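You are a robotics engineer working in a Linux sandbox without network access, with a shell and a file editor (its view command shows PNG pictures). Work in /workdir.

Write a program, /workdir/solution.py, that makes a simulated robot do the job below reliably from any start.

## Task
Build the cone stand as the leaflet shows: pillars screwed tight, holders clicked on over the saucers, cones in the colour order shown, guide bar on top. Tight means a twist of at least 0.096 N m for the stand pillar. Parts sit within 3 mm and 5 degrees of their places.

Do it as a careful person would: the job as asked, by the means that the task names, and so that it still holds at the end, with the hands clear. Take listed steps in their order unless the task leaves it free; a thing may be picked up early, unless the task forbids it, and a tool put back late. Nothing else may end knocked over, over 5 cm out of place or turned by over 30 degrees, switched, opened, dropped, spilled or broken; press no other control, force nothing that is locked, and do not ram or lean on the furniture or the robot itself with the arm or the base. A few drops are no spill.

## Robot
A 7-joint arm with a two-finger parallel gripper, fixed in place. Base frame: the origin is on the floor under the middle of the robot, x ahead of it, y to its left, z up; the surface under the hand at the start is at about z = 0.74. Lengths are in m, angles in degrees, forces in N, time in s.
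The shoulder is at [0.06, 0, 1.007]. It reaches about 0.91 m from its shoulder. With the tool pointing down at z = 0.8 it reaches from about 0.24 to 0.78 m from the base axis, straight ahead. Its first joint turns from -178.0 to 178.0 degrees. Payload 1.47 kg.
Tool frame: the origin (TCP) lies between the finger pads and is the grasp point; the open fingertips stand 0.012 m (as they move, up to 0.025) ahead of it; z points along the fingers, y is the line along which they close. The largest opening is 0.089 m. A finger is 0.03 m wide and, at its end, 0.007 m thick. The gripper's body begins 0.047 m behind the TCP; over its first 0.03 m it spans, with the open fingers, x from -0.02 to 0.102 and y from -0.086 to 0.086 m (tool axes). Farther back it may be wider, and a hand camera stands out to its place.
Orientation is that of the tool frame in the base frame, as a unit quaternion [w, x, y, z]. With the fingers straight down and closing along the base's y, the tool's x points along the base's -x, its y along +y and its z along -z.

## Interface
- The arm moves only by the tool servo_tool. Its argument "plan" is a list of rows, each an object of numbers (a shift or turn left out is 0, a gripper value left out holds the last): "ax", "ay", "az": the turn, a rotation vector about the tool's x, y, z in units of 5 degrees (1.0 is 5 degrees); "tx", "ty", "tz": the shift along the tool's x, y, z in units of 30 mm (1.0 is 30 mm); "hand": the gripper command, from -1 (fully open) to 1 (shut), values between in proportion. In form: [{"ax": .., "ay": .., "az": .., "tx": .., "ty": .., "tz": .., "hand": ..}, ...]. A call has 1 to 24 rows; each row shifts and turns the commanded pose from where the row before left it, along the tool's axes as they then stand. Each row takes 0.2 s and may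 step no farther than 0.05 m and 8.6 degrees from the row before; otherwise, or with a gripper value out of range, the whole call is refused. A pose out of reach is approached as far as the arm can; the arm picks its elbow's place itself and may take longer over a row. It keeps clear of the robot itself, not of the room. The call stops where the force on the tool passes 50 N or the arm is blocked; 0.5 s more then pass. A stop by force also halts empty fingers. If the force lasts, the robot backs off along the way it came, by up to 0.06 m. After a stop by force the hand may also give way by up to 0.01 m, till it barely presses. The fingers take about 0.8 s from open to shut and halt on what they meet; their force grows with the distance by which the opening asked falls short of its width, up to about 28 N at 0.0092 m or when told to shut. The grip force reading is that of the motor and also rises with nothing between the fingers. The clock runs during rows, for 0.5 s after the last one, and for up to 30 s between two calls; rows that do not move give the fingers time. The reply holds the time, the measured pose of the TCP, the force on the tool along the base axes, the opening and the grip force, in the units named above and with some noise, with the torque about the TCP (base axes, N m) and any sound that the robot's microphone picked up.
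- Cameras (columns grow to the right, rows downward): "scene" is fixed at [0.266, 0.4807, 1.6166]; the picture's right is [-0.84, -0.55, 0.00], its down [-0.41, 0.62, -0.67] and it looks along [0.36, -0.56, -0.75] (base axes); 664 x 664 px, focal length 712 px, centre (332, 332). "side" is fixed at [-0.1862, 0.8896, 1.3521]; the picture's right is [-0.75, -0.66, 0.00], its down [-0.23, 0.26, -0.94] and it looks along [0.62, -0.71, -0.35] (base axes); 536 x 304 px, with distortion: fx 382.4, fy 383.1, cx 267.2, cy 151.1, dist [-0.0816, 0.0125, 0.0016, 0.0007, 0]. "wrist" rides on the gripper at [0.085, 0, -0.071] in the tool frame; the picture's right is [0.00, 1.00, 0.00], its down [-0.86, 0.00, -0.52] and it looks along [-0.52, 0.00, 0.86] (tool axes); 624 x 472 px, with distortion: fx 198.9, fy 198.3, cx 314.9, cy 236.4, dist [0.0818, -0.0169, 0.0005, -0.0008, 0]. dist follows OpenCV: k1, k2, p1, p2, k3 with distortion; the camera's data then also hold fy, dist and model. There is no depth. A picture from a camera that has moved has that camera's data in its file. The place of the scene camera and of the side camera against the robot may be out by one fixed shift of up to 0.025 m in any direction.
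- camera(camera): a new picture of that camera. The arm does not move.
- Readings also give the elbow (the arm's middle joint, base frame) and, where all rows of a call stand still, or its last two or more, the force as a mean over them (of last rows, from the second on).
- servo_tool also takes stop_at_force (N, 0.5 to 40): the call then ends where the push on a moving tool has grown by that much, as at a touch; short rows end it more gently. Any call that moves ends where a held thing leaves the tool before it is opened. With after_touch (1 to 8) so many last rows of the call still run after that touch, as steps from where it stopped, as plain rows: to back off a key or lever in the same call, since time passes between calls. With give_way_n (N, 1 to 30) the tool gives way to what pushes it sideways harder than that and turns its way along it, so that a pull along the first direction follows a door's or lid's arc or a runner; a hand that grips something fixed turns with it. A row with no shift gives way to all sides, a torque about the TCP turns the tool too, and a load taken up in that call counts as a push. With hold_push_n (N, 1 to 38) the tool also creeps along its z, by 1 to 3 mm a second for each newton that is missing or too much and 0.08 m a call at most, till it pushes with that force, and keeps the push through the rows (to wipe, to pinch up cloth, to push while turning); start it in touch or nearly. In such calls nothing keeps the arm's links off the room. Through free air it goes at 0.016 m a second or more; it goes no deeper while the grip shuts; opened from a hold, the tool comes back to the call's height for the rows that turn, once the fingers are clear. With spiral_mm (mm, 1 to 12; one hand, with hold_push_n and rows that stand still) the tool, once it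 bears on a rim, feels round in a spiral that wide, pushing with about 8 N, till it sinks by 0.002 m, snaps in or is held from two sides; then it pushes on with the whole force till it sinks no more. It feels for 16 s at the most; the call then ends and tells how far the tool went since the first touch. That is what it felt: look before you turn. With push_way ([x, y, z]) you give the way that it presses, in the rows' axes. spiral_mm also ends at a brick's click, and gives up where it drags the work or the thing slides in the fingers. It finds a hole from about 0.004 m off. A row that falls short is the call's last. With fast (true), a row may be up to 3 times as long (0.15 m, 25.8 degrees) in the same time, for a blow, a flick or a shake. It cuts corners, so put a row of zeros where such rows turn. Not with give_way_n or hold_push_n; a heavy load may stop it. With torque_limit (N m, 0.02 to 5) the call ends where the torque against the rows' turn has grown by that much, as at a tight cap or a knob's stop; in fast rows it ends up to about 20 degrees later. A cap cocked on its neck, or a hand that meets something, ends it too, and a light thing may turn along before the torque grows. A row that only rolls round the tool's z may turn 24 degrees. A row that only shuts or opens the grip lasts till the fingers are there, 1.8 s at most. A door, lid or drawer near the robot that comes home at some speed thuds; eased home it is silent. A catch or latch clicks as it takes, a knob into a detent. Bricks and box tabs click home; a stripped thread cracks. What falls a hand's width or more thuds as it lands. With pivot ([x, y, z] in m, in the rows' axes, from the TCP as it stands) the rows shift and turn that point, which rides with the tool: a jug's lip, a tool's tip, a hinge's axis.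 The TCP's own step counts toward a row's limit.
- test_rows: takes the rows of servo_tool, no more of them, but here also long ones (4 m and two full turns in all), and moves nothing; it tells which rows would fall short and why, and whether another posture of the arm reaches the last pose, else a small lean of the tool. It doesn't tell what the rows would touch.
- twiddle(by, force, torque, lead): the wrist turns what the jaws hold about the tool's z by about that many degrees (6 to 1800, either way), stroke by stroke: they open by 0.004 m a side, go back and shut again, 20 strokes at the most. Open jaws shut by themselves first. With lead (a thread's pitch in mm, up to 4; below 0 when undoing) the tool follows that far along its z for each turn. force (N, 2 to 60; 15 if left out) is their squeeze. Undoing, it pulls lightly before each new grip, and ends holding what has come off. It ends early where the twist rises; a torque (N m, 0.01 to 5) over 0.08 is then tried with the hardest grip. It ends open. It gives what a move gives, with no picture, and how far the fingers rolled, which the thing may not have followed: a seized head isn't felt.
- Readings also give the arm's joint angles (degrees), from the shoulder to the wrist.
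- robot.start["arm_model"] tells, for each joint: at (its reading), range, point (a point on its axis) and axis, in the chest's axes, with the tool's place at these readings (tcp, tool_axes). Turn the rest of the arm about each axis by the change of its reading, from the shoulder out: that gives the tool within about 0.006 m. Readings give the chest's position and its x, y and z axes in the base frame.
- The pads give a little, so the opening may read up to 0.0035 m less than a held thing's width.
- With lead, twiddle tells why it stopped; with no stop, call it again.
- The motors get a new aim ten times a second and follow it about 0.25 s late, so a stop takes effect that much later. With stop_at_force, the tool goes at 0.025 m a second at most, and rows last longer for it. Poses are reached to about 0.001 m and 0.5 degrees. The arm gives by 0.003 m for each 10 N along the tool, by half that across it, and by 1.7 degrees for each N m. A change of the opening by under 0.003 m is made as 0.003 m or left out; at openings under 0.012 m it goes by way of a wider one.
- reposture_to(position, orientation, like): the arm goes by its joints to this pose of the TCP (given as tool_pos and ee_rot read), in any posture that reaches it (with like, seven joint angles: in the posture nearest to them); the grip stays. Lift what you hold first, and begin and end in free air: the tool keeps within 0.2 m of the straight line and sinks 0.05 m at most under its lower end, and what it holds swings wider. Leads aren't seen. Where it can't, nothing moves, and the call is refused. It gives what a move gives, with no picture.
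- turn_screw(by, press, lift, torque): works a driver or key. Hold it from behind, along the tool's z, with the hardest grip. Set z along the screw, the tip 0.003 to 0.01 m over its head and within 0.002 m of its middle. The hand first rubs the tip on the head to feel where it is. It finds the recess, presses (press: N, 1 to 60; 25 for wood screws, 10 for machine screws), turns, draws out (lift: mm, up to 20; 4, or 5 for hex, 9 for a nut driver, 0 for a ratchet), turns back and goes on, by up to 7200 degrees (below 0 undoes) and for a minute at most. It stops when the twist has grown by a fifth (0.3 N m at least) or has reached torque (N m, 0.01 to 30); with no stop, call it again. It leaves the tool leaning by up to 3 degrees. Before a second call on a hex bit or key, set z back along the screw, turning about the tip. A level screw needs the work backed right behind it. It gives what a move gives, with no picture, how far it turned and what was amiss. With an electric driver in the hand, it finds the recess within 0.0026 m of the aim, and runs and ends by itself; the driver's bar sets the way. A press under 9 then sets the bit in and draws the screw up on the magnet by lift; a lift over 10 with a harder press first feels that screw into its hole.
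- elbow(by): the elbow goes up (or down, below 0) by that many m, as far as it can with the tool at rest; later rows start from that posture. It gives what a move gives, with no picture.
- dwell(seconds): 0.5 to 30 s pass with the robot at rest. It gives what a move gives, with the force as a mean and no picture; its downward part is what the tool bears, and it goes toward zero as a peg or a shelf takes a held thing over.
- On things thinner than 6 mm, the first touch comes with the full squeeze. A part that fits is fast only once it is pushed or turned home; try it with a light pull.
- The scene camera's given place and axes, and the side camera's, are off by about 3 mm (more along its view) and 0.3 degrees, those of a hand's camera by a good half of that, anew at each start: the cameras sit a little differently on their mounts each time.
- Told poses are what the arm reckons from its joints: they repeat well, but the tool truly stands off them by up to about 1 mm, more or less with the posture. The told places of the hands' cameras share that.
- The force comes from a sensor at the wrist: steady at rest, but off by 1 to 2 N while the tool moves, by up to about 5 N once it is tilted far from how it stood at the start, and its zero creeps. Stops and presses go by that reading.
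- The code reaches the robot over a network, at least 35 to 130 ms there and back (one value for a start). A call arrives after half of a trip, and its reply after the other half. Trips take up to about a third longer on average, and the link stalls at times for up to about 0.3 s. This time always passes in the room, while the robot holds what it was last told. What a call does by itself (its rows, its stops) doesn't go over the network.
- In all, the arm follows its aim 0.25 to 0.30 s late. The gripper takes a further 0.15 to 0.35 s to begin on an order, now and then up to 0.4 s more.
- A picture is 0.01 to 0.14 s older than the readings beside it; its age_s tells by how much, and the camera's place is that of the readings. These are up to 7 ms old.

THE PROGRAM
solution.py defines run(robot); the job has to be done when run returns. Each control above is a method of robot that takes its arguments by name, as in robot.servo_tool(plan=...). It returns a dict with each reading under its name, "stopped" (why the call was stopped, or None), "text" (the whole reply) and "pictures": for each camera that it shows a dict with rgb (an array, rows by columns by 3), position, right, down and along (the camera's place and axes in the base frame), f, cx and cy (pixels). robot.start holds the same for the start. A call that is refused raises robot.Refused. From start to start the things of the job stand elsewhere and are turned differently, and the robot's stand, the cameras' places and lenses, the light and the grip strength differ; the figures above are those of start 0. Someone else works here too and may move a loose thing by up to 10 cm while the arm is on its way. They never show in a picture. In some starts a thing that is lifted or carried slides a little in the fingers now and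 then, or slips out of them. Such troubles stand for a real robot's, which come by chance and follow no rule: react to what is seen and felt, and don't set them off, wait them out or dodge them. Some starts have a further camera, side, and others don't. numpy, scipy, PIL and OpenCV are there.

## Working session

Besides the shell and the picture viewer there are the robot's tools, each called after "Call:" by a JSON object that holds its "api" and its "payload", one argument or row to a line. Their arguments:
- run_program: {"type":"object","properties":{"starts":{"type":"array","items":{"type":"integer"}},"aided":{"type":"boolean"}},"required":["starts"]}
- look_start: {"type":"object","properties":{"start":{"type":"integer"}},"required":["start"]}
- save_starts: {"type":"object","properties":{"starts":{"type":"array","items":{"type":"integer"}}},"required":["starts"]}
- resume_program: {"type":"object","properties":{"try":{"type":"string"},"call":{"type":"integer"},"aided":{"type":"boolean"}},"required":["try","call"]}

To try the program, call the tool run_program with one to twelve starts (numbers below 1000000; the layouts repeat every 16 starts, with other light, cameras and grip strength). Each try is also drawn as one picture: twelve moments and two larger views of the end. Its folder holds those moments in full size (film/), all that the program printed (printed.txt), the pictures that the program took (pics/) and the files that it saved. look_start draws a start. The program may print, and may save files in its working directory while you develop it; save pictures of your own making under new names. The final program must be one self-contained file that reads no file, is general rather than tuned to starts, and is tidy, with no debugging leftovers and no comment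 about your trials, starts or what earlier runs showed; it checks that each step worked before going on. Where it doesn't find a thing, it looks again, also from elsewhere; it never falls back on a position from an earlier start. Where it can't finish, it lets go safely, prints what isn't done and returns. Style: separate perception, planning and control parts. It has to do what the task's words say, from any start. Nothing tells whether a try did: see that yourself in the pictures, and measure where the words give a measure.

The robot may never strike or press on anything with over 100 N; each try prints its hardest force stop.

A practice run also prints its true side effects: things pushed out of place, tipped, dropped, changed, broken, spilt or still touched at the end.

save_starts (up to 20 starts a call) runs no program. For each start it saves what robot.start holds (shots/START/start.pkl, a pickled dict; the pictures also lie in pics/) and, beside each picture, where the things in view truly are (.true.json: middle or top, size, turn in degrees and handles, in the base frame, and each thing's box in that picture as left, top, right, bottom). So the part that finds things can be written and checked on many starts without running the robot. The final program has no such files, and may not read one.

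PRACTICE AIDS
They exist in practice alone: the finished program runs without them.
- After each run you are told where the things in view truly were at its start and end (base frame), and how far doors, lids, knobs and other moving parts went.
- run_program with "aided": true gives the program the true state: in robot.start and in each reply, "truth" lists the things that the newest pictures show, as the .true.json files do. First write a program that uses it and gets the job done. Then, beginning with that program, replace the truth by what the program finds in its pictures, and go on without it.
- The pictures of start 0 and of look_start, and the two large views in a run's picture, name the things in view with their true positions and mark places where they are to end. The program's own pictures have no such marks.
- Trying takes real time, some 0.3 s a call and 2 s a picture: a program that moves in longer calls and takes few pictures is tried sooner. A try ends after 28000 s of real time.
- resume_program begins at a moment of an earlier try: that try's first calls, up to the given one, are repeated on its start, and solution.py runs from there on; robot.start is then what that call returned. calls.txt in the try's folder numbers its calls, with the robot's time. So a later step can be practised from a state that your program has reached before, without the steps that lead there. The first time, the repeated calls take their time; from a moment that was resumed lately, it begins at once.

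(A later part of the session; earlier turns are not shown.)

```bash
cd /workdir && wc -l src/* && cat src/a_geometry.py src/b_kit.py src/c_robot.py
```

```text
   140 src/a_geometry.py
   134 src/b_kit.py
    91 src/c_robot.py
   778 src/d_perception.py
   457 src/e_planning.py
   153 src/f_control.py
   425 src/g_job.py
  2178 total
"""Builds a cone stand from its loose parts with one arm, a gripper and the wrist camera.

Sections: geometry, the kit, the robot's shape, perception, planning, control, the job.
Lengths are in metres, angles in degrees, and poses are 4 x 4 matrices in the base frame.
"""
import collections
import functools
import itertools
import re
from dataclasses import dataclass

import cv2
import numpy as np
from scipy import ndimage
from scipy.spatial import ConvexHull
from scipy.spatial.transform import Rotation

# ======================================================================================
# Geometry
# ======================================================================================

UP = np.array([0.0, 0.0, 1.0])


def pose(position=(0, 0, 0), rotation=np.eye(3)):
    result = np.eye(4)
    result[:3, :3], result[:3, 3] = rotation, position
    return result


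def shift(x=0.0, y=0.0, z=0.0):
    return pose((x, y, z))


def turn(axis, angle):
    """A pure rotation about "x", "y" or "z"."""
    i, j = {"x": (1, 2), "y": (2, 0), "z": (0, 1)}[axis]
    cos, sin = np.cos(np.radians(angle)), np.sin(np.radians(angle))
    result = np.eye(4)
    result[i, i], result[i, j], result[j, i], result[j, j] = cos, -sin, sin, cos
    return result


def inverse(frame):
    return pose(-frame[:3, 3] @ frame[:3, :3], frame[:3, :3].T)


def apply(frame, points):
    return np.asarray(points) @ frame[:3, :3].T + frame[:3, 3]


def unit(vectors):
    return vectors / np.maximum(np.linalg.norm(vectors, axis=-1, keepdims=True), 1e-12)


def wrap(angle):
    return (angle + 180.0) % 360.0 - 180.0


def bearing(vector):
    return np.degrees(np.arctan2(vector[1], vector[0]))


def angle_between(a, b):
    return np.degrees(np.arccos(np.clip(unit(a) @ unit(b), -1, 1)))


def distance(a, b):
    return np.linalg.norm(a[:3, 3] - b[:3, 3])


def rotation_between(a, b):
    """The rotation vector (radians, in the axes of a) that turns pose a into pose b."""
    return cv2.Rodrigues(a[:3, :3].T @ b[:3, :3])[0].ravel()


def nudged(frame, step):
    """The pose after a shift step[:3] and a rotation step[3:] (radians) in its own axes."""
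    return frame @ pose(step[:3], cv2.Rodrigues(np.array(step[3:], float))[0])


def blend(a, b, share):
    """The pose that share of the straight way from a to b."""
    rotation = a[:3, :3] @ cv2.Rodrigues(share * rotation_between(a, b))[0]
    return pose(a[:3, 3] + share * (b[:3, 3] - a[:3, 3]), rotation)


class Solid:
    """A convex polyhedron. If it has a colour, its edges are used to find it in pictures."""

    def __init__(self, corners, colour=None):
        self.corners, self.colour = np.array(corners, float), colour
        hull = ConvexHull(self.corners)
        planes = np.unique(hull.equations.round(6) + 0.0, axis=0)
        self.normals, self.offsets = planes[:, :3], planes[:, 3]
        spacing = np.clip(np.ptp(self.corners, axis=0).max() / 30, 0.003, 0.008)
        samples = []
        for face, neighbours in enumerate(hull.neighbors):
            for other in neighbours[neighbours > face]:
                first, second = hull.equations[[face, other], :3]
                if first @ second > 0.9999:
                    continue
                a, b = self.corners[np.intersect1d(*hull.simplices[[face, other]])]
                count = max(1, round(np.linalg.norm(b - a) / spacing))
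                samples += [(a + (b - a) * (k + 0.5) / count, unit(b - a), first, second)
                            for k in range(count)]
        self.edge_points, self.edge_ways, *self.edge_faces = np.transpose(samples, (1, 0, 2))
        self.edge_sharp = np.sum(self.edge_faces[0] * self.edge_faces[1], axis=1) < 0.7

    def gap(self, points):
        """A lower bound of each point's distance; below zero inside."""
        return (points @ self.normals.T + self.offsets).max(axis=-1)

    def hides(self, points, eye, margin):
        """Whether the solid, grown by margin, lies between each point and the eye."""
        start = points @ self.normals.T + self.offsets - margin
        slope = (eye - points) @ self.normals.T + 1e-12
        crossing = -start / slope
        enter = np.where(slope < 0, crossing, 0.0).max(axis=1)
        leave = np.where(slope > 0, crossing, 1.0).min(axis=1)
        return np.maximum(enter, 0) < np.minimum(leave, 1)


class Ring:
    """A circular edge on a part's upper face, such as the mouth of a hole."""

    def __init__(self, radius, height, x=0.0):
        self.outward = np.array(lathe((1, 0), sides=12 if radius < 0.01 else 28))
        self.points = (x, 0, height) + radius * self.outward
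        self.ways = np.cross(UP, self.outward)


def block(length, width, bottom, top):
    return list(itertools.product((-length / 2, length / 2), (-width / 2, width / 2), (bottom, top)))


def lathe(*rings, sides=28, at=(0.0, 0.0)):
    """Corners of a body of revolution about z, from rings of (radius, height)."""
    angles = np.arange(sides) * 2 * np.pi / sides
    return [(at[0] + r * np.cos(a), at[1] + r * np.sin(a), z) for r, z in rings for a in angles]
# ======================================================================================
# The kit: shapes of the parts, each in its own frame (origin at its foot, z along its axis)
# ======================================================================================

TABLE = 0.74
BOARD_THICKNESS = 0.009
BASE_TOP = 0.016
SPINDLES = [(x, 0.005) for x in (-0.075, 0.0, 0.075)]  # left to right, lettering in front
STUDS = [(x, 0.005) for x in (-0.128, 0.128)]
PEGS = [(0.02, -0.005), (0.10, -0.005), (-0.02, 0.005), (-0.10, 0.005)]  # for either way round
SPINDLE_TOP, STUD_TOP = 0.068, 0.025
PILLAR_SHOULDER, PILLAR_LENGTH = 0.165, 0.180
THREAD_PITCH = 1.25  # mm
LEAFLET_SIZE, LEAFLET_LEAN = (0.42, 0.297), 29.5
LEAFLET_FACE = shift(z=0.004) @ turn("x", 90 - LEAFLET_LEAN)  # x to the reader's right, y up the page
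CONE_COLOURS = ("red", "teal", "yellow")


@dataclass
class Rest:
    """One way in which a thing lies on the table, and how the search for it goes."""
    frame: np.ndarray  # the thing's pose over the point of the table under its middle
    slices: tuple  # heights over the table at which its cross-section is sought
    yaws: tuple = (0,)
    flips: tuple = (0,)  # further turns that look alike in cross-section
    slack: tuple = (0.006, 3.0)  # how far its height and tilt may differ from this rest
    cue: str = None  # what to seek, if not its colour


@dataclass
class Kind:
    name: str
    count: int
    solids: list
    rests: list
    round: bool = False
    level_tilts: tuple = (0.0,)  # the tilts at which it rests on a level surface
    rings: tuple = ()

    def __post_init__(self):
        self.colour = self.solids[0].colour
        self.least_match = 0.11 if self.colour in CONE_COLOURS else 0.16  # yarn has soft edges
        self.loose = self.colour not in ("white", "wood")  # a part that goes onto the base
        self.plate = not self.loose and self.name != "leaflet"
        self.corners = np.vstack([solid.corners for solid in self.solids])
        self.middle = (self.corners.min(axis=0) + self.corners.max(axis=0)) / 2
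        self.radius = np.linalg.norm(self.corners - self.middle, axis=1).max()


def lying(length, height, tilt):
    """Pose of a round part on its side, with its middle at that height."""
    return shift(z=height) @ turn("y", tilt) @ shift(z=-length / 2)


def make_kinds():
    half, whole = tuple(range(0, 180, 15)), tuple(range(0, 360, 20))
    fine = tuple(range(0, 180, 3))
    between = BOARD_THICKNESS / 2
    width, height = LEAFLET_SIZE
    page = apply(LEAFLET_FACE @ shift(y=height / 2), block(width, height, -0.002, 0))
    prop = [(x, y, z) for x in (-0.19, 0.19) for y, z in ((0.02, 0), (0.193, 0), (0.135, 0.22))]
    kinds = [
        Kind("leaflet", 1, [Solid(page, "white"), Solid(prop)],
             [Rest(shift(), (0.012, 0.04, 0.08), tuple(range(0, 360, 3)), slack=(0.001, 1.0))]),
        Kind("pillar board", 1,
             [Solid(block(0.30, 0.21, 0, BOARD_THICKNESS), "wood")]
             + [Solid(lathe((0.003, BOARD_THICKNESS), (0.003, 0.018), sides=6, at=at)) for at in PEGS],
             [Rest(shift(), (0.008,), fine, slack=(0.001, 0.1))]),
        Kind("cone board", 1, [Solid(block(0.29, 0.20, 0, BOARD_THICKNESS), "wood")],
             [Rest(shift(), (0.008,), fine, slack=(0.001, 0.1))]),
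        Kind("base", 1,
             [Solid(block(0.30, 0.11, 0, BASE_TOP), "white")]
             + [Solid(lathe((0.003, BASE_TOP), (0.003, SPINDLE_TOP), sides=8, at=at))
                for at in SPINDLES]
             + [Solid(lathe((0.004, BASE_TOP), (0.004, STUD_TOP), sides=8, at=at)) for at in STUDS],
             [Rest(shift(), (0.015,), fine, slack=(0.001, 0.1))]),
        Kind("bar", 1, [Solid(block(0.28, 0.02, 0, 0.008), "black")],
             [Rest(shift(z=z), (z + 0.006,), fine, slack=(0.005, 2.0)) for z in (0.017, 0.003)],
             rings=[Ring(0.0064, 0.0085, x) for x, _ in SPINDLES] + [Ring(0.004, 0.008, x) for x, _ in STUDS]),
        Kind("saucer", 3, [Solid(lathe((0.0284, 0), (0.0288, 0.012)), "black")],
             [Rest(shift(z=0.007), (0.014,), slack=(0.006, 12.0))], True, (0.0, 180.0),
             [Ring(0.0042, 0.0026), Ring(0.0263, 0.012)]),
        Kind("holder", 3, [Solid(lathe((0.017, 0), (0.0118, 0.05)), "grey")],
             [Rest(lying(0.05, 0.015 + between, 95.7), (0.02,), half, (0, 180)),
              Rest(shift(z=between), (0.012, 0.03, 0.046))], True, (0.0, 95.8),
             [Ring(0.0027, 0.05)])]
    for colour in CONE_COLOURS:
        kinds.append(Kind(
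            colour + " cone", 1,
            [Solid(lathe((0.021, 0.008), (0.0275, 0.0135), (0.0205, 0.0855), (0.013, 0.089)), colour),
             Solid(lathe((0.023, 0), (0.023, 0.003)), "plain"),
             Solid(lathe((0.0125, 0.089), (0.0116, 0.1)), "plain")],
            [Rest(shift(z=0.007), (0.025, 0.055, 0.085))]
            + [Rest(lying(0.1, z, tilt), (z,), half, (0, 180), (0.008, 12.0))
               for z, tilt in ((0.025, 95.6), (0.038, 82.0))], True, (0.0, 95.6)))
    kinds.append(Kind(
        "pillar", 2,
        [Solid(lathe((0.0098, 0), (0.0098, PILLAR_SHOULDER), sides=6), "plain"),
         Solid(lathe((0.0035, PILLAR_SHOULDER), (0.0035, PILLAR_LENGTH - 0.004), (0.002, PILLAR_LENGTH),
                     sides=8), "plain")],
        [Rest(shift(z=BOARD_THICKNESS), (0.03, 0.055, 0.08, 0.105, 0.13, 0.155),
              flips=(0, 20, 40), slack=(0.004, 0.5), cue="upright edges"),
         Rest(lying(PILLAR_SHOULDER, 0.0085 + between, 90) @ turn("z", 30), (0.014,), fine, (0, 180),
              (0.006, 6.0), "pale")], level_tilts=(0.0, 90.0)))
    return {kind.name: kind for kind in kinds}


KINDS = make_kinds()


@dataclass(eq=False)
class Thing:
    kind: Kind
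    pose: np.ndarray
    match: float = 0.0  # the share of its outline that the pictures confirmed
    support: float = 0.0  # the same for all its edges, inner ones too
    slack: tuple = (0.002, 3.0)  # how unsure its height and its tilt are
    seat: np.ndarray = None  # once mounted, its pose in the frame of the base

    @property
    def middle(self):
        return apply(self.pose, self.kind.middle)

    @property
    def tilt(self):
        return angle_between(self.pose[:3, 2], UP)

    @property
    def attitude(self):
        return "upright" if self.tilt < 45 else "lying" if self.tilt < 135 else "upturned"

    def gap(self, points):
        local = apply(inverse(self.pose), points)
        return np.min([solid.gap(local) for solid in self.kind.solids], axis=0)
# ======================================================================================
# The robot's shape and joints
# ======================================================================================

OPEN = 0.089


def fingertip_reach(opening):
    """How far the fingertips stand ahead of the TCP; they swing on 55 mm links."""
    return np.sqrt(0.055 ** 2 - (opening / 2 - 0.009) ** 2) - 0.030


@functools.lru_cache(maxsize=None)
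def finger_spheres(opening):
    """Both fingers with their links, as rows of (x, y, z, radius) in the tool frame."""
    pad, tip = opening / 2, fingertip_reach(opening)
    swing = np.arcsin((pad - 0.009) / 0.055) + np.radians(24)
    knee = np.array([0.035 + 0.044 * np.sin(swing), -0.092 + 0.044 * np.cos(swing)])
    chain = np.array([(0.035, -0.092), knee, (pad + 0.022, tip - 0.060), (pad + 0.011, tip - 0.047)])
    spheres = [(x, pad + y, tip, 0.0) for x in (-0.015, 0.015) for y in (0, 0.007)]
    spheres += [(x, pad + 0.0035, tip - back, 0.0035)
                for x in np.linspace(-0.0115, 0.0115, 5) for back in (0.0035, 0.009)]
    spheres += [(x, pad + 0.007, tip - back, 0.007)
                for x in (-0.008, 0, 0.008) for back in (0.016, 0.024, 0.032, 0.04)]
    spheres += [(0, *(a + share * (b - a)), 0.013)
                for a, b in zip(chain, chain[1:]) for share in (0.5, 1.0)]
    return np.vstack([spheres, np.array(spheres) * (1, -1, 1, 1)])


HAND_BODY = np.array(
    [(x, y, -0.054, 0.008) for x in (-0.014, 0.014) for y in np.linspace(-0.04, 0.04, 11)]
    + [(0, y, -0.067, 0.021) for y in np.linspace(-0.032, 0.032, 5)]
    + [(0, y, -0.088, 0.032) for y in (-0.021, 0, 0.021)]
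    + [(0, y, z, 0.039) for y in (-0.015, 0.015) for z in (-0.112, -0.138)]
    + [(0, 0, z, 0.046) for z in (-0.17, -0.2, -0.23)]
    + [(0, -0.04, -0.165, 0.018)]
    + [(-0.043, y, z, 0.016) for y in (-0.007, 0.007) for z in (-0.093, -0.111)])
CAMERA_BODY = np.array([(0.092, 0, -0.075, 0.02), (0.088, 0, -0.09, 0.02), (0.06, 0, -0.108, 0.014)])


def hand_spheres(opening):
    return np.vstack([finger_spheres(round(min(opening, OPEN), 3)), HAND_BODY, CAMERA_BODY])


SHOULDER = np.array([0.06, 0.0, 1.007])
UPPER_ARM, FOREARM, FOREARM_BEND = 0.2977, 0.3512, np.radians(12.75)
WRIST_BEHIND, WRIST_ASIDE = 0.247, 0.076
LAST_JOINT_RANGE = 155.0
LEAST_SPARE, PLANNED_SPARE = 0.001, 0.006  # of the arm's reach: on the way, and at a pose to work in

Posture = collections.namedtuple("Posture", "spheres last_joint spare strain")


def arm_posture(tools):
    """The elbow-up posture for an array of tool poses, with the reach that it has to spare."""
    def dot(a, b):
        return np.sum(a * b, axis=1, keepdims=True)

    axis = tools[:, :3, 2]
    flange = tools[:, :3, 3] - WRIST_BEHIND * axis
    outward = aside = unit((flange - SHOULDER) * (1, 1, 0))
    for _ in range(5):
        wrist = flange - WRIST_ASIDE * aside
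        span = np.linalg.norm(wrist - SHOULDER, axis=1, keepdims=True)
        along = (wrist - SHOULDER) / span
        above = unit(UP - along[:, 2:] * along)
        ahead = np.clip((span ** 2 + UPPER_ARM ** 2 - FOREARM ** 2) / (2 * span), -UPPER_ARM, UPPER_ARM)
        elbow = SHOULDER + ahead * along + np.sqrt(UPPER_ARM ** 2 - ahead ** 2) * above
        chord = unit(wrist - elbow)
        forearm = (np.cos(FOREARM_BEND) * chord
                   + np.sin(FOREARM_BEND) * np.cross(np.cross(along, above), chord))
        straight = dot(forearm, axis)
        aside = unit(forearm - straight * axis)
    last = np.degrees(np.arctan2(-dot(aside, tools[:, :3, 1]), dot(aside, tools[:, :3, 0])))
    facing = dot(aside, outward)
    spare = np.min([UPPER_ARM + FOREARM - span, dot(wrist - SHOULDER, outward) - 0.145,
                    0.991 - straight, (straight + 0.78) / 5, (facing + 0.03) / 5], axis=0)
    strain = (0.4 * (last / LAST_JOINT_RANGE) ** 2 + 0.5 * (1 - facing)
              + 5 * np.maximum(straight - 0.8, 0))
    centres = [flange, (flange + wrist) / 2] + [wrist - back * forearm for back in (0, 0.07, 0.14, 0.21)]
    radii = np.tile([0.055, 0.06, 0.075, 0.07, 0.07, 0.07], (len(tools), 1))
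    return Posture(np.dstack([np.stack(centres, axis=1), radii]), last[:, 0], spare[:, 0], strain[:, 0])


def pointing(heading, lean=0.0):
    """The tool pointing down, with the camera's side towards heading and the tips leaning that way."""
    return turn("z", heading) @ turn("x", 180) @ turn("y", lean)


def around_shoulder(radius, azimuth, height):
    return shift(*SHOULDER[:2], height) @ turn("z", azimuth) @ shift(x=radius)
```

```bash
cd /workdir && cat src/e_planning.py
```

```text
# ======================================================================================
# Planning
# ======================================================================================

LEAST_GAP = 0.0012
TRAVEL_GAP = 0.018
SEAT_HEIGHTS = {"pillar": BASE_TOP, "saucer": BASE_TOP, "holder": 0.020, "cone": 0.020,
                "bar": BASE_TOP + PILLAR_SHOULDER}
ENTRY_HEIGHTS = {"pillar": STUD_TOP, "saucer": SPINDLE_TOP, "holder": SPINDLE_TOP, "cone": 0.070,
                 "bar": BASE_TOP + PILLAR_LENGTH}


def family(kind):
    return kind.name.split()[-1]


@dataclass(eq=False)
class Grip:
    """A way to hold a part: its pose in the tool, and its width between the pads."""
    in_tool: np.ndarray
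    width: float
    cost: float
    mounts: bool = False  # fit for putting the part on the base
    stands: bool = False  # fit for standing the part on its foot


def across(height, lean, offset, depth, width):
    """A part's pose in the tool with its axis across the closing direction.

    The axis leans that much from the fingers; its point at that height lies at that
    offset from the middle of the pads and at that depth behind the fingertips.
    """
    return shift(offset, 0, fingertip_reach(width) - depth) @ turn("y", 180 + lean) @ shift(z=-height)


def by_corner(height, lean, bite, width):
    """Like across, for a lying part: the lower corner of the pads passes its axis by bite."""
    corner = -0.015 * np.sign(np.sin(np.radians(2 * lean)))
    return (shift(corner, 0, fingertip_reach(width)) @ turn("y", 180 + lean)
            @ shift(-bite * np.sign(lean), 0, -height))


def both_ways(*values):
    return sorted({sign * value for value in values for sign in (1, -1)})


def side_grips(height, width, depths):
    """Grips for a round part that lies on its side."""
    return [Grip(across(height, lean, offset, depth, width), width,
                 40 * (max(depths) - depth) + 25 * abs(offset) + abs(abs(lean) - 50) / 150 + 0.1 * (lean > 0),
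                 stands=abs(lean) <= 62)
            for lean in both_ways(42, 52, 62, 80, 96, 112, 126, 140) for offset in both_ways(0, 0.007)
            for depth in depths]


def saucer_grips(upright, leans):
    """Grips by the rim: for a saucer that lies flat, either side up, and for one that leans on something."""
    edgewise = [Grip(across(0.006, lean, 0, depth, 0.058), 0.058, 50 * (0.014 - depth))
                for lean in both_ways(*range(30, 151, 15)) for depth in (0.005, 0.009, 0.014)]
    if upright:
        return edgewise + [
            Grip(across(0.012, lean, offset, depth, 0.058), 0.058,
                 150 * (0.009 - depth) + 30 * abs(offset) + abs(lean) / 40, True, True)
            for lean in leans for offset in both_ways(0, 0.007) for depth in (0.006, 0.0075, 0.009)]
    return edgewise + [
        Grip(across(height, 180 + lean, 0.013 * np.sign(lean), 0.002, 0.058), 0.058,
             150 * (0.007 - height) + abs(abs(lean) - 50) / 100)
        for lean in both_ways(0, 20, 38, 42, 50, 56, 62) for height in (0.004, 0.0055, 0.007)]


@functools.lru_cache(maxsize=None)
def grips_for(name, attitude):
    leans, upright = both_ways(0, 7, 13, 20), attitude == "upright"
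    if name == "saucer":
        return saucer_grips(upright, leans)
    if name == "holder" and upright:
        return [Grip(across(0.05, lean, offset, 0.024, 0.029), 0.029,
                     30 * abs(offset) + abs(lean) / 30, abs(lean) <= 20, True)
                for lean in leans + both_ways(35) for offset in both_ways(0, 0.005)]
    if name == "holder":
        lengthwise = [Grip(shift(offset, 0, fingertip_reach(0.05) - depth) @ turn("x", 90) @ shift(z=-0.025),
                           0.05, 0.5 + 60 * (0.008 - depth) + 25 * abs(offset))
                      for offset in both_ways(0, 0.007) for depth in (-0.004, 0.002, 0.008)]
        return side_grips(0.027, 0.031, (0.004, 0.007, 0.011)) + lengthwise
    if name == "cone" and upright:
        return [Grip(across(0.066, lean, 0, 0.006, 0.045), 0.045, abs(lean) / 30, abs(lean) <= 30, True)
                for lean in leans + both_ways(30, 40, 50)]
    if name == "cone":
        return side_grips(0.06, 0.047, (0.005, 0.01, 0.016))
    if name == "pillar" and upright:
        return [Grip(across(0.145, lean, 0, 0.025, 0.017), 0.017, abs(lean) / 15, True, True)
                for lean in leans + both_ways(30)]
    if name == "pillar":
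        return [Grip(by_corner(height, lean, bite, 0.018), 0.018,
                     150 * (0.007 - bite) + 5 * abs(height - 0.105), abs(lean) < 55, abs(lean) < 65)
                for lean in both_ways(42, 50, 60, 75, 89) for height in (0.065, 0.085, 0.105, 0.125)
                for bite in (0.004, 0.007)]
    return [Grip(across(0.008, lean, 0, depth, 0.02) @ shift(offset), 0.02,
                 80 * (0.011 - depth) + abs(lean) / 20 + 25 * abs(offset), abs(offset) < 0.07)
            for lean in leans + both_ways(30, 40) for depth in (0.006, 0.008, 0.011)
            for offset in both_ways(0, 0.02, 0.04, 0.06, 0.09, 0.12, 0.135)]


def spins_of(thing):
    """The turns about its own axis that leave a part as it is, for the fingers."""
    if thing.kind.name == "bar":
        return 0, 180
    return range(0, 360, 60 if thing.kind.name == "pillar" and thing.attitude == "upright" else 15)


def squared_up(thing):
    """The thing's pose; for a round one, spun so that its y axis is level."""
    if not thing.kind.round:
        return thing.pose
    axis = thing.pose[:3, 2]
    lean = axis if thing.tilt > 1 else thing.middle - SHOULDER
    return pose(thing.pose[:3, 3]) @ turn("z", bearing(lean)) @ turn("y", thing.tilt if thing.tilt > 1 else 0)


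def spun_like(part, frame):
    """The part's pose, spun about its own axis to come nearest to the given frame."""
    if part.kind.round:
        swing = np.cross(frame[:3, 2], part.pose[:3, 2])
        return pose(part.pose[:3, 3], cv2.Rodrigues(swing)[0] @ frame[:3, :3])
    return min((part.pose @ turn("z", spin) for spin in spins_of(part)),
               key=lambda spun: np.linalg.norm(rotation_between(frame, spun)))


def on_table(kind, spot, heading, tilt):
    """The pose in which a part touches the table under its middle at that spot."""
    frame = pose(spot) @ turn("z", heading) @ turn("y", tilt) @ pose(-kind.middle)
    return shift(z=TABLE - apply(frame, kind.corners)[:, 2].min()) @ frame


def carried_spheres(kind, in_tool):
    """Spheres that cover a held part, in the tool frame; a pillar gets room to slide down."""
    sizes = np.ptp(kind.corners, axis=0)
    longest = np.argmax(sizes)
    shares = np.linspace(-0.55 if kind.name == "pillar" else -0.45, 0.45, 2 + int(sizes.max() / 0.018))
    steps = np.outer(shares, sizes * np.eye(3)[longest])
    radius = np.sort(sizes)[1] / 2 + 0.002
    if kind.name == "saucer":
        steps, radius = lathe((0.008, 0), (0.022, 0), sides=12), 0.0105
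    return np.c_[apply(in_tool, kind.middle + steps), np.full(len(steps), radius)]


@dataclass
class Move:
    """Take a part in a grip and bring it to its seat, or to a better resting pose."""
    part: Thing
    grip: Grip
    pick: np.ndarray
    opening: float
    seat: np.ndarray
    resting_goals: callable  # gives resting poses with their costs; None if the part goes to its seat
    goals: tuple  # what it gave
    cost: float
    origin: np.ndarray = None  # where the part lay when it was taken
    failures: int = 0


class Planner:
    def __init__(self, scene):
        self.scene = scene
        self.setbacks = []  # tool poses at which something went wrong

    # ----- clearances -----

    def gaps(self, tools, spheres, skip=()):
        """For each tool pose, the least gap to the ground and to the other things."""
        arm, _, spare, _ = arm_posture(tools)
        centres = np.einsum("nij,sj->nsi", tools[:, :3, :3], spheres[:, :3]) + tools[:, None, :3, 3]
        centres = np.concatenate([centres, arm[..., :3]], axis=1)
        radii = np.r_[spheres[:, 3], arm[0, :, 3]]
        ground = np.where(spare > LEAST_SPARE, (centres[..., 2] - radii).min(axis=1) - TABLE, -1.0)
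        things = np.full(len(tools), 0.05)
        for thing in self.scene.things:
            live = np.flatnonzero(np.minimum(ground, things) > 0)
            if thing in skip or thing is self.scene.held or not len(live):
                continue
            local = apply(inverse(thing.pose), centres[live])
            low, high = thing.kind.corners.min(axis=0), thing.kind.corners.max(axis=0)
            near = np.maximum(low - local, local - high).max(axis=-1) - radii < 0.03
            gap = np.full(near.shape, np.inf)
            gap[near] = np.min([solid.gap(local[near]) for solid in thing.kind.solids], axis=0)
            least = ground if thing.kind.colour == "wood" else things
            least[live] = np.minimum(least[live], (gap - radii).min(axis=1))
        return ground, things

    def cloth_depth(self, tools, spheres):
        centres = np.einsum("nij,sj->nsi", tools[:, :3, :3], spheres[:, :3]) + tools[:, None, :3, 3]
        cells = (centres[..., 1::-1] - (GRID_Y[0], GRID_X[0])) / CELL
        heights = sample(np.float32(self.scene.cloth_height), cells)
        return np.where(heights > 0, TABLE + heights - centres[..., 2] + spheres[:, 3], 0).max(axis=1).clip(0)

    def costs(self, tools, width, opening, part):
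        """How awkward each tool pose is, with the fingers anywhere from width to opening."""
        tools = np.array(tools)
        lean = np.degrees(np.arccos(np.clip(-tools[:, 2, 2], -1, 1)))
        costs = np.full(len(tools), np.inf)
        raised = arm_posture(shift(z=0.04) @ tools)
        usable = np.flatnonzero((lean < 66) & (raised.spare > PLANNED_SPARE)
                                & (np.abs(raised.last_joint) < LAST_JOINT_RANGE))
        if len(usable):
            tools = tools[usable]
            spheres = np.vstack([hand_spheres(opening), finger_spheres(round(width, 3))])
            ground, things = self.gaps(tools, spheres, [part])
            cost = (0.4 * np.exp(-ground.clip(0) / 0.002) + 3 * np.exp(-things.clip(0) / 0.004)
                    + 25 * self.cloth_depth(tools, spheres) + (lean[usable] / 70) ** 2
                    + raised.strain[usable])
            for setback in self.setbacks:
                cost += 1.5 * np.exp(-np.sum(np.square((tools - setback)[:, :3] / (0.4, 0.4, 0.2, 0.03)), axis=(1, 2)))
            costs[usable] = np.where(np.minimum(ground, things) > LEAST_GAP, cost, np.inf)
        return costs

    # ----- picking and placing -----

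    def picks(self, part, grips):
        """For each grip, the best (cost, tool pose, opening) at which to take the part."""
        frames = np.array([squared_up(part) @ turn("z", spin) for spin in spins_of(part)])
        best = {}
        for width in {grip.width for grip in grips}:
            group = [grip for grip in grips if grip.width == width]
            tools = np.array([frames @ inverse(grip.in_tool) for grip in group])
            sideways = np.abs(tools[..., 2, 1])
            for play, extra in ((0.02, 0.0), (0.011, 0.4)):
                costs = self.costs(tools.reshape(-1, 4, 4), width, width + play, part).reshape(sideways.shape)
                for grip, row, poses in zip(group, costs + extra + 1.5 * sideways, tools):
                    if row.min() < best.get(grip, (np.inf,))[0]:
                        best[grip] = (row.min(), poses[row.argmin()], width + play)
        return best

    def best_goal(self, part, grip, in_tool, goals, extras, near=None):
        """The least awkward end pose for a part in a grip, as (cost, pose); near is a tool pose to keep to."""
        tools = np.array(goals) @ inverse(in_tool)
        costs = self.costs(tools, grip.width, grip.width + 0.012, part) + extras
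        if near is not None:
            costs += np.linalg.norm((tools - near)[:, :3] * (0.5, 0.5, 0.5, 3), axis=(1, 2))
        return costs.min(), goals[costs.argmin()]

    def goal_of(self, move, near=None):
        """Where the held part is to end, as it now sits in the fingers; None if there is no room."""
        goals, extras = move.goals or self.seat_goals(move.part, move.seat)
        for drop in (0.0, 0.003, 0.007) if goals else ():  # it may be let go a little early
            cost, goal = self.best_goal(move.part, move.grip, self.scene.in_tool, shift(z=drop) @ goals,
                                        extras, near)
            if np.isfinite(cost):
                return shift(z=-drop) @ goal
        return None

    def seat_goals(self, part, seat):
        """Poses on the seat; a saucer may also be let go at a slant, and falls flat by itself."""
        seated = self.scene.one("base").pose @ seat
        spins = (0, 180) if part.kind.name == "bar" else range(0, 360, 15)
        ways = list(itertools.product(spins, both_ways(0, 7, 14) if part.kind.name == "saucer" else [0]))
        goals = [seated @ shift(z=0.0005 * abs(slant)) @ turn("z", spin) @ turn("y", slant)
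                 for spin, slant in ways]
        return goals, np.array([abs(slant) / 4 for _, slant in ways])

    def room_round(self, spots, part):
        """How far it is from each spot on the table to anything but bare table and that part."""
        bare = ndimage.binary_closing(self.scene.bare_table, iterations=2)
        cells = (spots[:, 1::-1] - (GRID_Y[0], GRID_X[0])) / CELL
        room = sample(np.float32(ndimage.distance_transform_edt(np.pad(bare, 1)) * CELL), cells + 1)
        columns = spots[:, None] * (1, 1, 0) + np.outer(TABLE + np.array([0.004, 0.015, 0.05]), UP)
        return np.min([room] + [thing.gap(columns).min(axis=1) for thing in self.scene.things
                                if thing is not part], axis=0)

    def free_spots(self, part, count=3):
        """Places on the bare table with room all round, not far from the part."""
        places = list(itertools.product(np.arange(0.3, 0.62, 0.04), range(-70, 71, 7)))
        spots = np.array([around_shoulder(*place, TABLE)[:3, 3] for place in places])
        room = self.room_round(spots, part)
        costs = (8 * np.maximum(0.11 - room, 0) + 0.8 * np.linalg.norm(spots - part.middle, axis=1)
                 + 2 * np.abs(np.array(places)[:, 0] - 0.42))
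        chosen = []
        for k in np.argsort(costs):
            apart = all(np.linalg.norm(spots[k] - other) > 0.1 for _, other in chosen)
            if len(chosen) < count and apart and room[k] > min(part.kind.radius, 0.06) + 0.012:
                chosen.append((costs[k], spots[k]))
        return chosen

    def with_room(self, part, entries):
        """Of entries of (pose, cost), those in which the whole part is over bare table, as two lists."""
        spots = np.array([apply(goal, part.kind.solids[0].edge_points) for goal, _ in entries])
        room = self.room_round(spots.reshape(-1, 3), part).reshape(len(entries), -1) if entries else []
        entries = [entry for entry, gaps in zip(entries, room) if gaps.min() > 0.008]
        return [goal for goal, _ in entries], np.array([cost for _, cost in entries])

    def standing_goals(self, part):
        entries = [(pose(spot) @ turn("z", spin), cost)
                   for cost, spot in self.free_spots(part) for spin in range(0, 360, 30)]
        return self.with_room(part, entries)

    def tipped_goals(self, part):
        """Poses on its edge from which a flat part falls onto its foot when it is let go."""
        entries = [(on_table(part.kind, spot, heading, tilt) @ turn("z", spin), cost + tilt / 40)
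                   for cost, spot in self.free_spots(part, 2) for heading in range(0, 360, 30)
                   for tilt in (20, 40, 55, 68, 72, 76) for spin in (0, 180)]
        return self.with_room(part, entries)

    def flat_goals(self, part):
        """Poses on the free table, with the same side up as now."""
        tilt = min(part.kind.level_tilts, key=lambda tilt: abs(tilt - part.tilt))
        entries = [(on_table(part.kind, spot, heading, tilt) @ turn("z", spin), cost)
                   for cost, spot in self.free_spots(part) for heading in range(0, 360, 30)
                   for spin in (0, 180)]
        return self.with_room(part, entries)

    def lying_goals(self, part):
        """Poses on the side from which the part can be stood up next."""
        grips = [grip for grip in grips_for(family(part.kind), "lying") if grip.stands]
        entries = []
        for (cost, spot), heading in itertools.product(self.free_spots(part, 2), range(0, 360, 45)):
            frame = on_table(part.kind, spot, heading, part.kind.level_tilts[1])
            tools = [frame @ turn("z", spin) @ inverse(grip.in_tool)
                     for grip in grips[::5] for spin in (0, 180)]
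            cost += self.costs(tools, grips[0].width, grips[0].width + 0.02, part).min()
            entries += [(frame @ turn("z", spin), cost) for spin in range(0, 360, 45)]
        return self.with_room(part, entries)

    def ways_on(self, part):
        """What may be done with a part next, as (toll, which grips suit, its resting goals)."""
        def any_grip(_):
            return True

        mount = (0.0, lambda grip: grip.mounts, None)
        stand = (1.5, lambda grip: grip.stands, self.standing_goals)
        if part.kind.name == "bar":
            return [mount, (3.0, any_grip, self.flat_goals)]
        if part.kind.name == "saucer":
            return [mount, stand, (2.0, any_grip, self.tipped_goals), (7.0, any_grip, self.flat_goals)]
        return [mount, stand] + [(3.7, any_grip, self.lying_goals)] * (part.attitude != "upright")

    def goals_after_failure(self, move):
        """Where a held part is to go now. After two failures it is put down, to be taken anew."""
        part = move.part
        if move.failures % 3 != 2:
            return move.resting_goals and move.resting_goals(part)
        if part.kind.name == "pillar" and move.grip.stands:
            return self.standing_goals(part)
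        return [move.origin @ turn("z", spin) for spin in (0, 180)], 0.0

    def plan(self, part, seat):
        """The next move that brings a part towards its seat, or None."""
        picks = self.picks(part, grips_for(family(part.kind), part.attitude))
        ranked = sorted(picks, key=lambda grip: picks[grip][0] + grip.cost)
        best = None
        for toll, suits, resting_goals in self.ways_on(part):
            goals = None
            for grip in filter(suits, ranked):
                cost = toll + grip.cost + picks[grip][0]
                if best and cost >= best.cost:
                    break
                goals = goals or (resting_goals(part) if resting_goals else self.seat_goals(part, seat))
                if not goals[0]:
                    break
                cost += self.best_goal(part, grip, grip.in_tool, *goals)[0]
                if cost < (best.cost if best else np.inf):
                    best = Move(part, grip, *picks[grip][1:], seat, resting_goals,
                                resting_goals and goals, cost)
        return best

    def screwing_pose(self, pillar):
        """The tool straight over a pillar, with the last joint in the middle of its range."""
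        top = pose(pillar.pose[:3, 3]) @ turn("z", bearing(pillar.middle - SHOULDER) + 180)
        return top @ inverse(across(0.145, 0, 0, 0.025, 0.017))

    def press_pose(self, seated, holder):
        """A tool pose with the shut fingertips bearing on the middle of a seated holder's top."""
        top = pose(apply(seated, (0, 0, 0.05)))
        ways = [(lean, offset) for lean in both_ways(0, 6, 12, 18, 24)
                for offset in ((-0.007, 0, 0.007) if lean == 0 else (0.015 * np.sign(lean),))]
        entries = [(top @ turn("z", spin) @ inverse(across(0, lean, offset, 0, 0)), abs(lean) / 30 + 30 * abs(offset))
                   for lean, offset in ways for spin in range(0, 360, 15)]
        costs = self.costs([tool for tool, _ in entries], 0, 0, holder) + [cost for _, cost in entries]
        return entries[costs.argmin()][0] if np.isfinite(costs.min()) else None

    # ----- travel -----

    def clearance(self, tools, spheres):
        return np.minimum(*self.gaps(tools, spheres)) - self.cloth_depth(tools, spheres)

    def detours(self, start, goal):
        """Ways up, across and down, as (cost, stops), the cheapest first."""
        options = []
        for height in np.arange(min(start[2, 3], goal[2, 3]), 1.2, 0.02):
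            ends = [lifted(end, height) for end in (start, goal)]
            for inward, straighten in itertools.product((1.0, 0.62, 0.52, 0.42, 0.32), (False, True)):
                vias = [drawn_in(end, max(height, end[2, 3]), inward, straighten) for end in ends]
                stops = [start, ends[0], *vias, ends[1], goal]
                cost = sum(map(distance, stops, stops[1:])) + 0.4 * straighten + 0.5 * height
                if self.scene.held:  # it is carried low, and not along the table's edge
                    cost += 4 * height + 3 * max(0.36 - min(via[0, 3] for via in vias), 0)
                options.append((cost, stops))
        return sorted(options, key=lambda option: option[0])

    def route(self, start, goal, opening):
        """Legs of tool poses on the cheapest clear way from start to goal, or None."""
        spheres, ends = hand_spheres(opening), np.array([start, goal])
        if self.scene.held:
            spheres = np.vstack([spheres, carried_spheres(self.scene.held.kind, self.scene.in_tool)])
        end_gaps = self.clearance(ends, spheres).clip(-0.012) - 0.001
        best, least = None, np.inf
        for cost, stops in self.detours(start, goal):
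            if cost >= least:
                break
            legs = [sweep(a, b) for a, b in zip(stops, stops[1:])]
            poses = np.array([stops[1]] + legs[1] + legs[2] + legs[3])
            if (np.abs(np.diff(arm_posture(poses).last_joint)) < 40).all():
                ranges = np.linalg.norm(poses[:, None, :3, 3] - ends[:, :3, 3], axis=2)
                needed = (end_gaps + 0.15 * ranges).min(axis=1).clip(None, TRAVEL_GAP / 3)
                gaps = np.where(ranges[:, 0] < 0.002, TRAVEL_GAP, self.clearance(poses, spheres))
                cost += 0.1 * np.square(1 - gaps.clip(None, TRAVEL_GAP) / TRAVEL_GAP).sum()
                if (gaps > needed).all() and cost < least:
                    best, least = [leg for leg in legs if leg], cost
        return best


def lifted(tool, height):
    """The pose raised straight up towards a height, as far as the arm reaches."""
    rise = max(height - tool[2, 3], 0)
    poses = np.tile(tool, (2 + int(rise / 0.005), 1, 1))
    poses[:, 2, 3] += np.linspace(0, rise, len(poses))
    spare = arm_posture(poses).spare
    return poses[np.cumprod(spare[1:] > min(spare[0], PLANNED_SPARE)).sum()]


def drawn_in(tool, height, radius, straighten):
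    """The pose at that height, drawn in to at most that far from the shoulder's axis."""
    own_radius, azimuth, _, twist, *swing = polar(tool)
    return from_polar(min(own_radius, radius), azimuth, height, twist, *np.multiply(swing, not straighten))


def polar(tool):
    """Radius and azimuth about the shoulder, height, and twist and swing against that azimuth."""
    outward = tool[:2, 3] - SHOULDER[:2]
    local = turn("z", -bearing(outward))[:3, :3] @ tool[:3, :3]
    swing = unit(np.cross(-UP, local[:, 2])) * np.radians(angle_between(-UP, local[:, 2]))
    twist = bearing(cv2.Rodrigues(-swing)[0] @ local[:, 0])
    return np.array([np.linalg.norm(outward), bearing(outward), tool[2, 3], twist, *swing])


def from_polar(radius, azimuth, height, twist, *swing):
    lean = pose(rotation=cv2.Rodrigues(np.array(swing))[0])
    return around_shoulder(radius, azimuth, height) @ lean @ pointing(twist)


def sweep(start, goal):
    """Poses from start (left out) to goal, on a way that keeps the arm's posture."""
    first, last = polar(start), polar(goal)
    change = np.abs(last - first)
    way = np.linalg.norm([change[0], np.radians(change[1]) * max(first[0], last[0]), change[2]])
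    angle = abs(last[1] - first[1] + last[3] - first[3]) + np.degrees(np.linalg.norm(change[4:]))
    angle += change[1] * max(np.linalg.norm(first[4:]), np.linalg.norm(last[4:]))
    count = int(np.ceil(max(way / 0.028, angle / 7.0) - 1e-3))
    return [from_polar(*step) for step in np.linspace(first, last, count + 1)[1:]]
```

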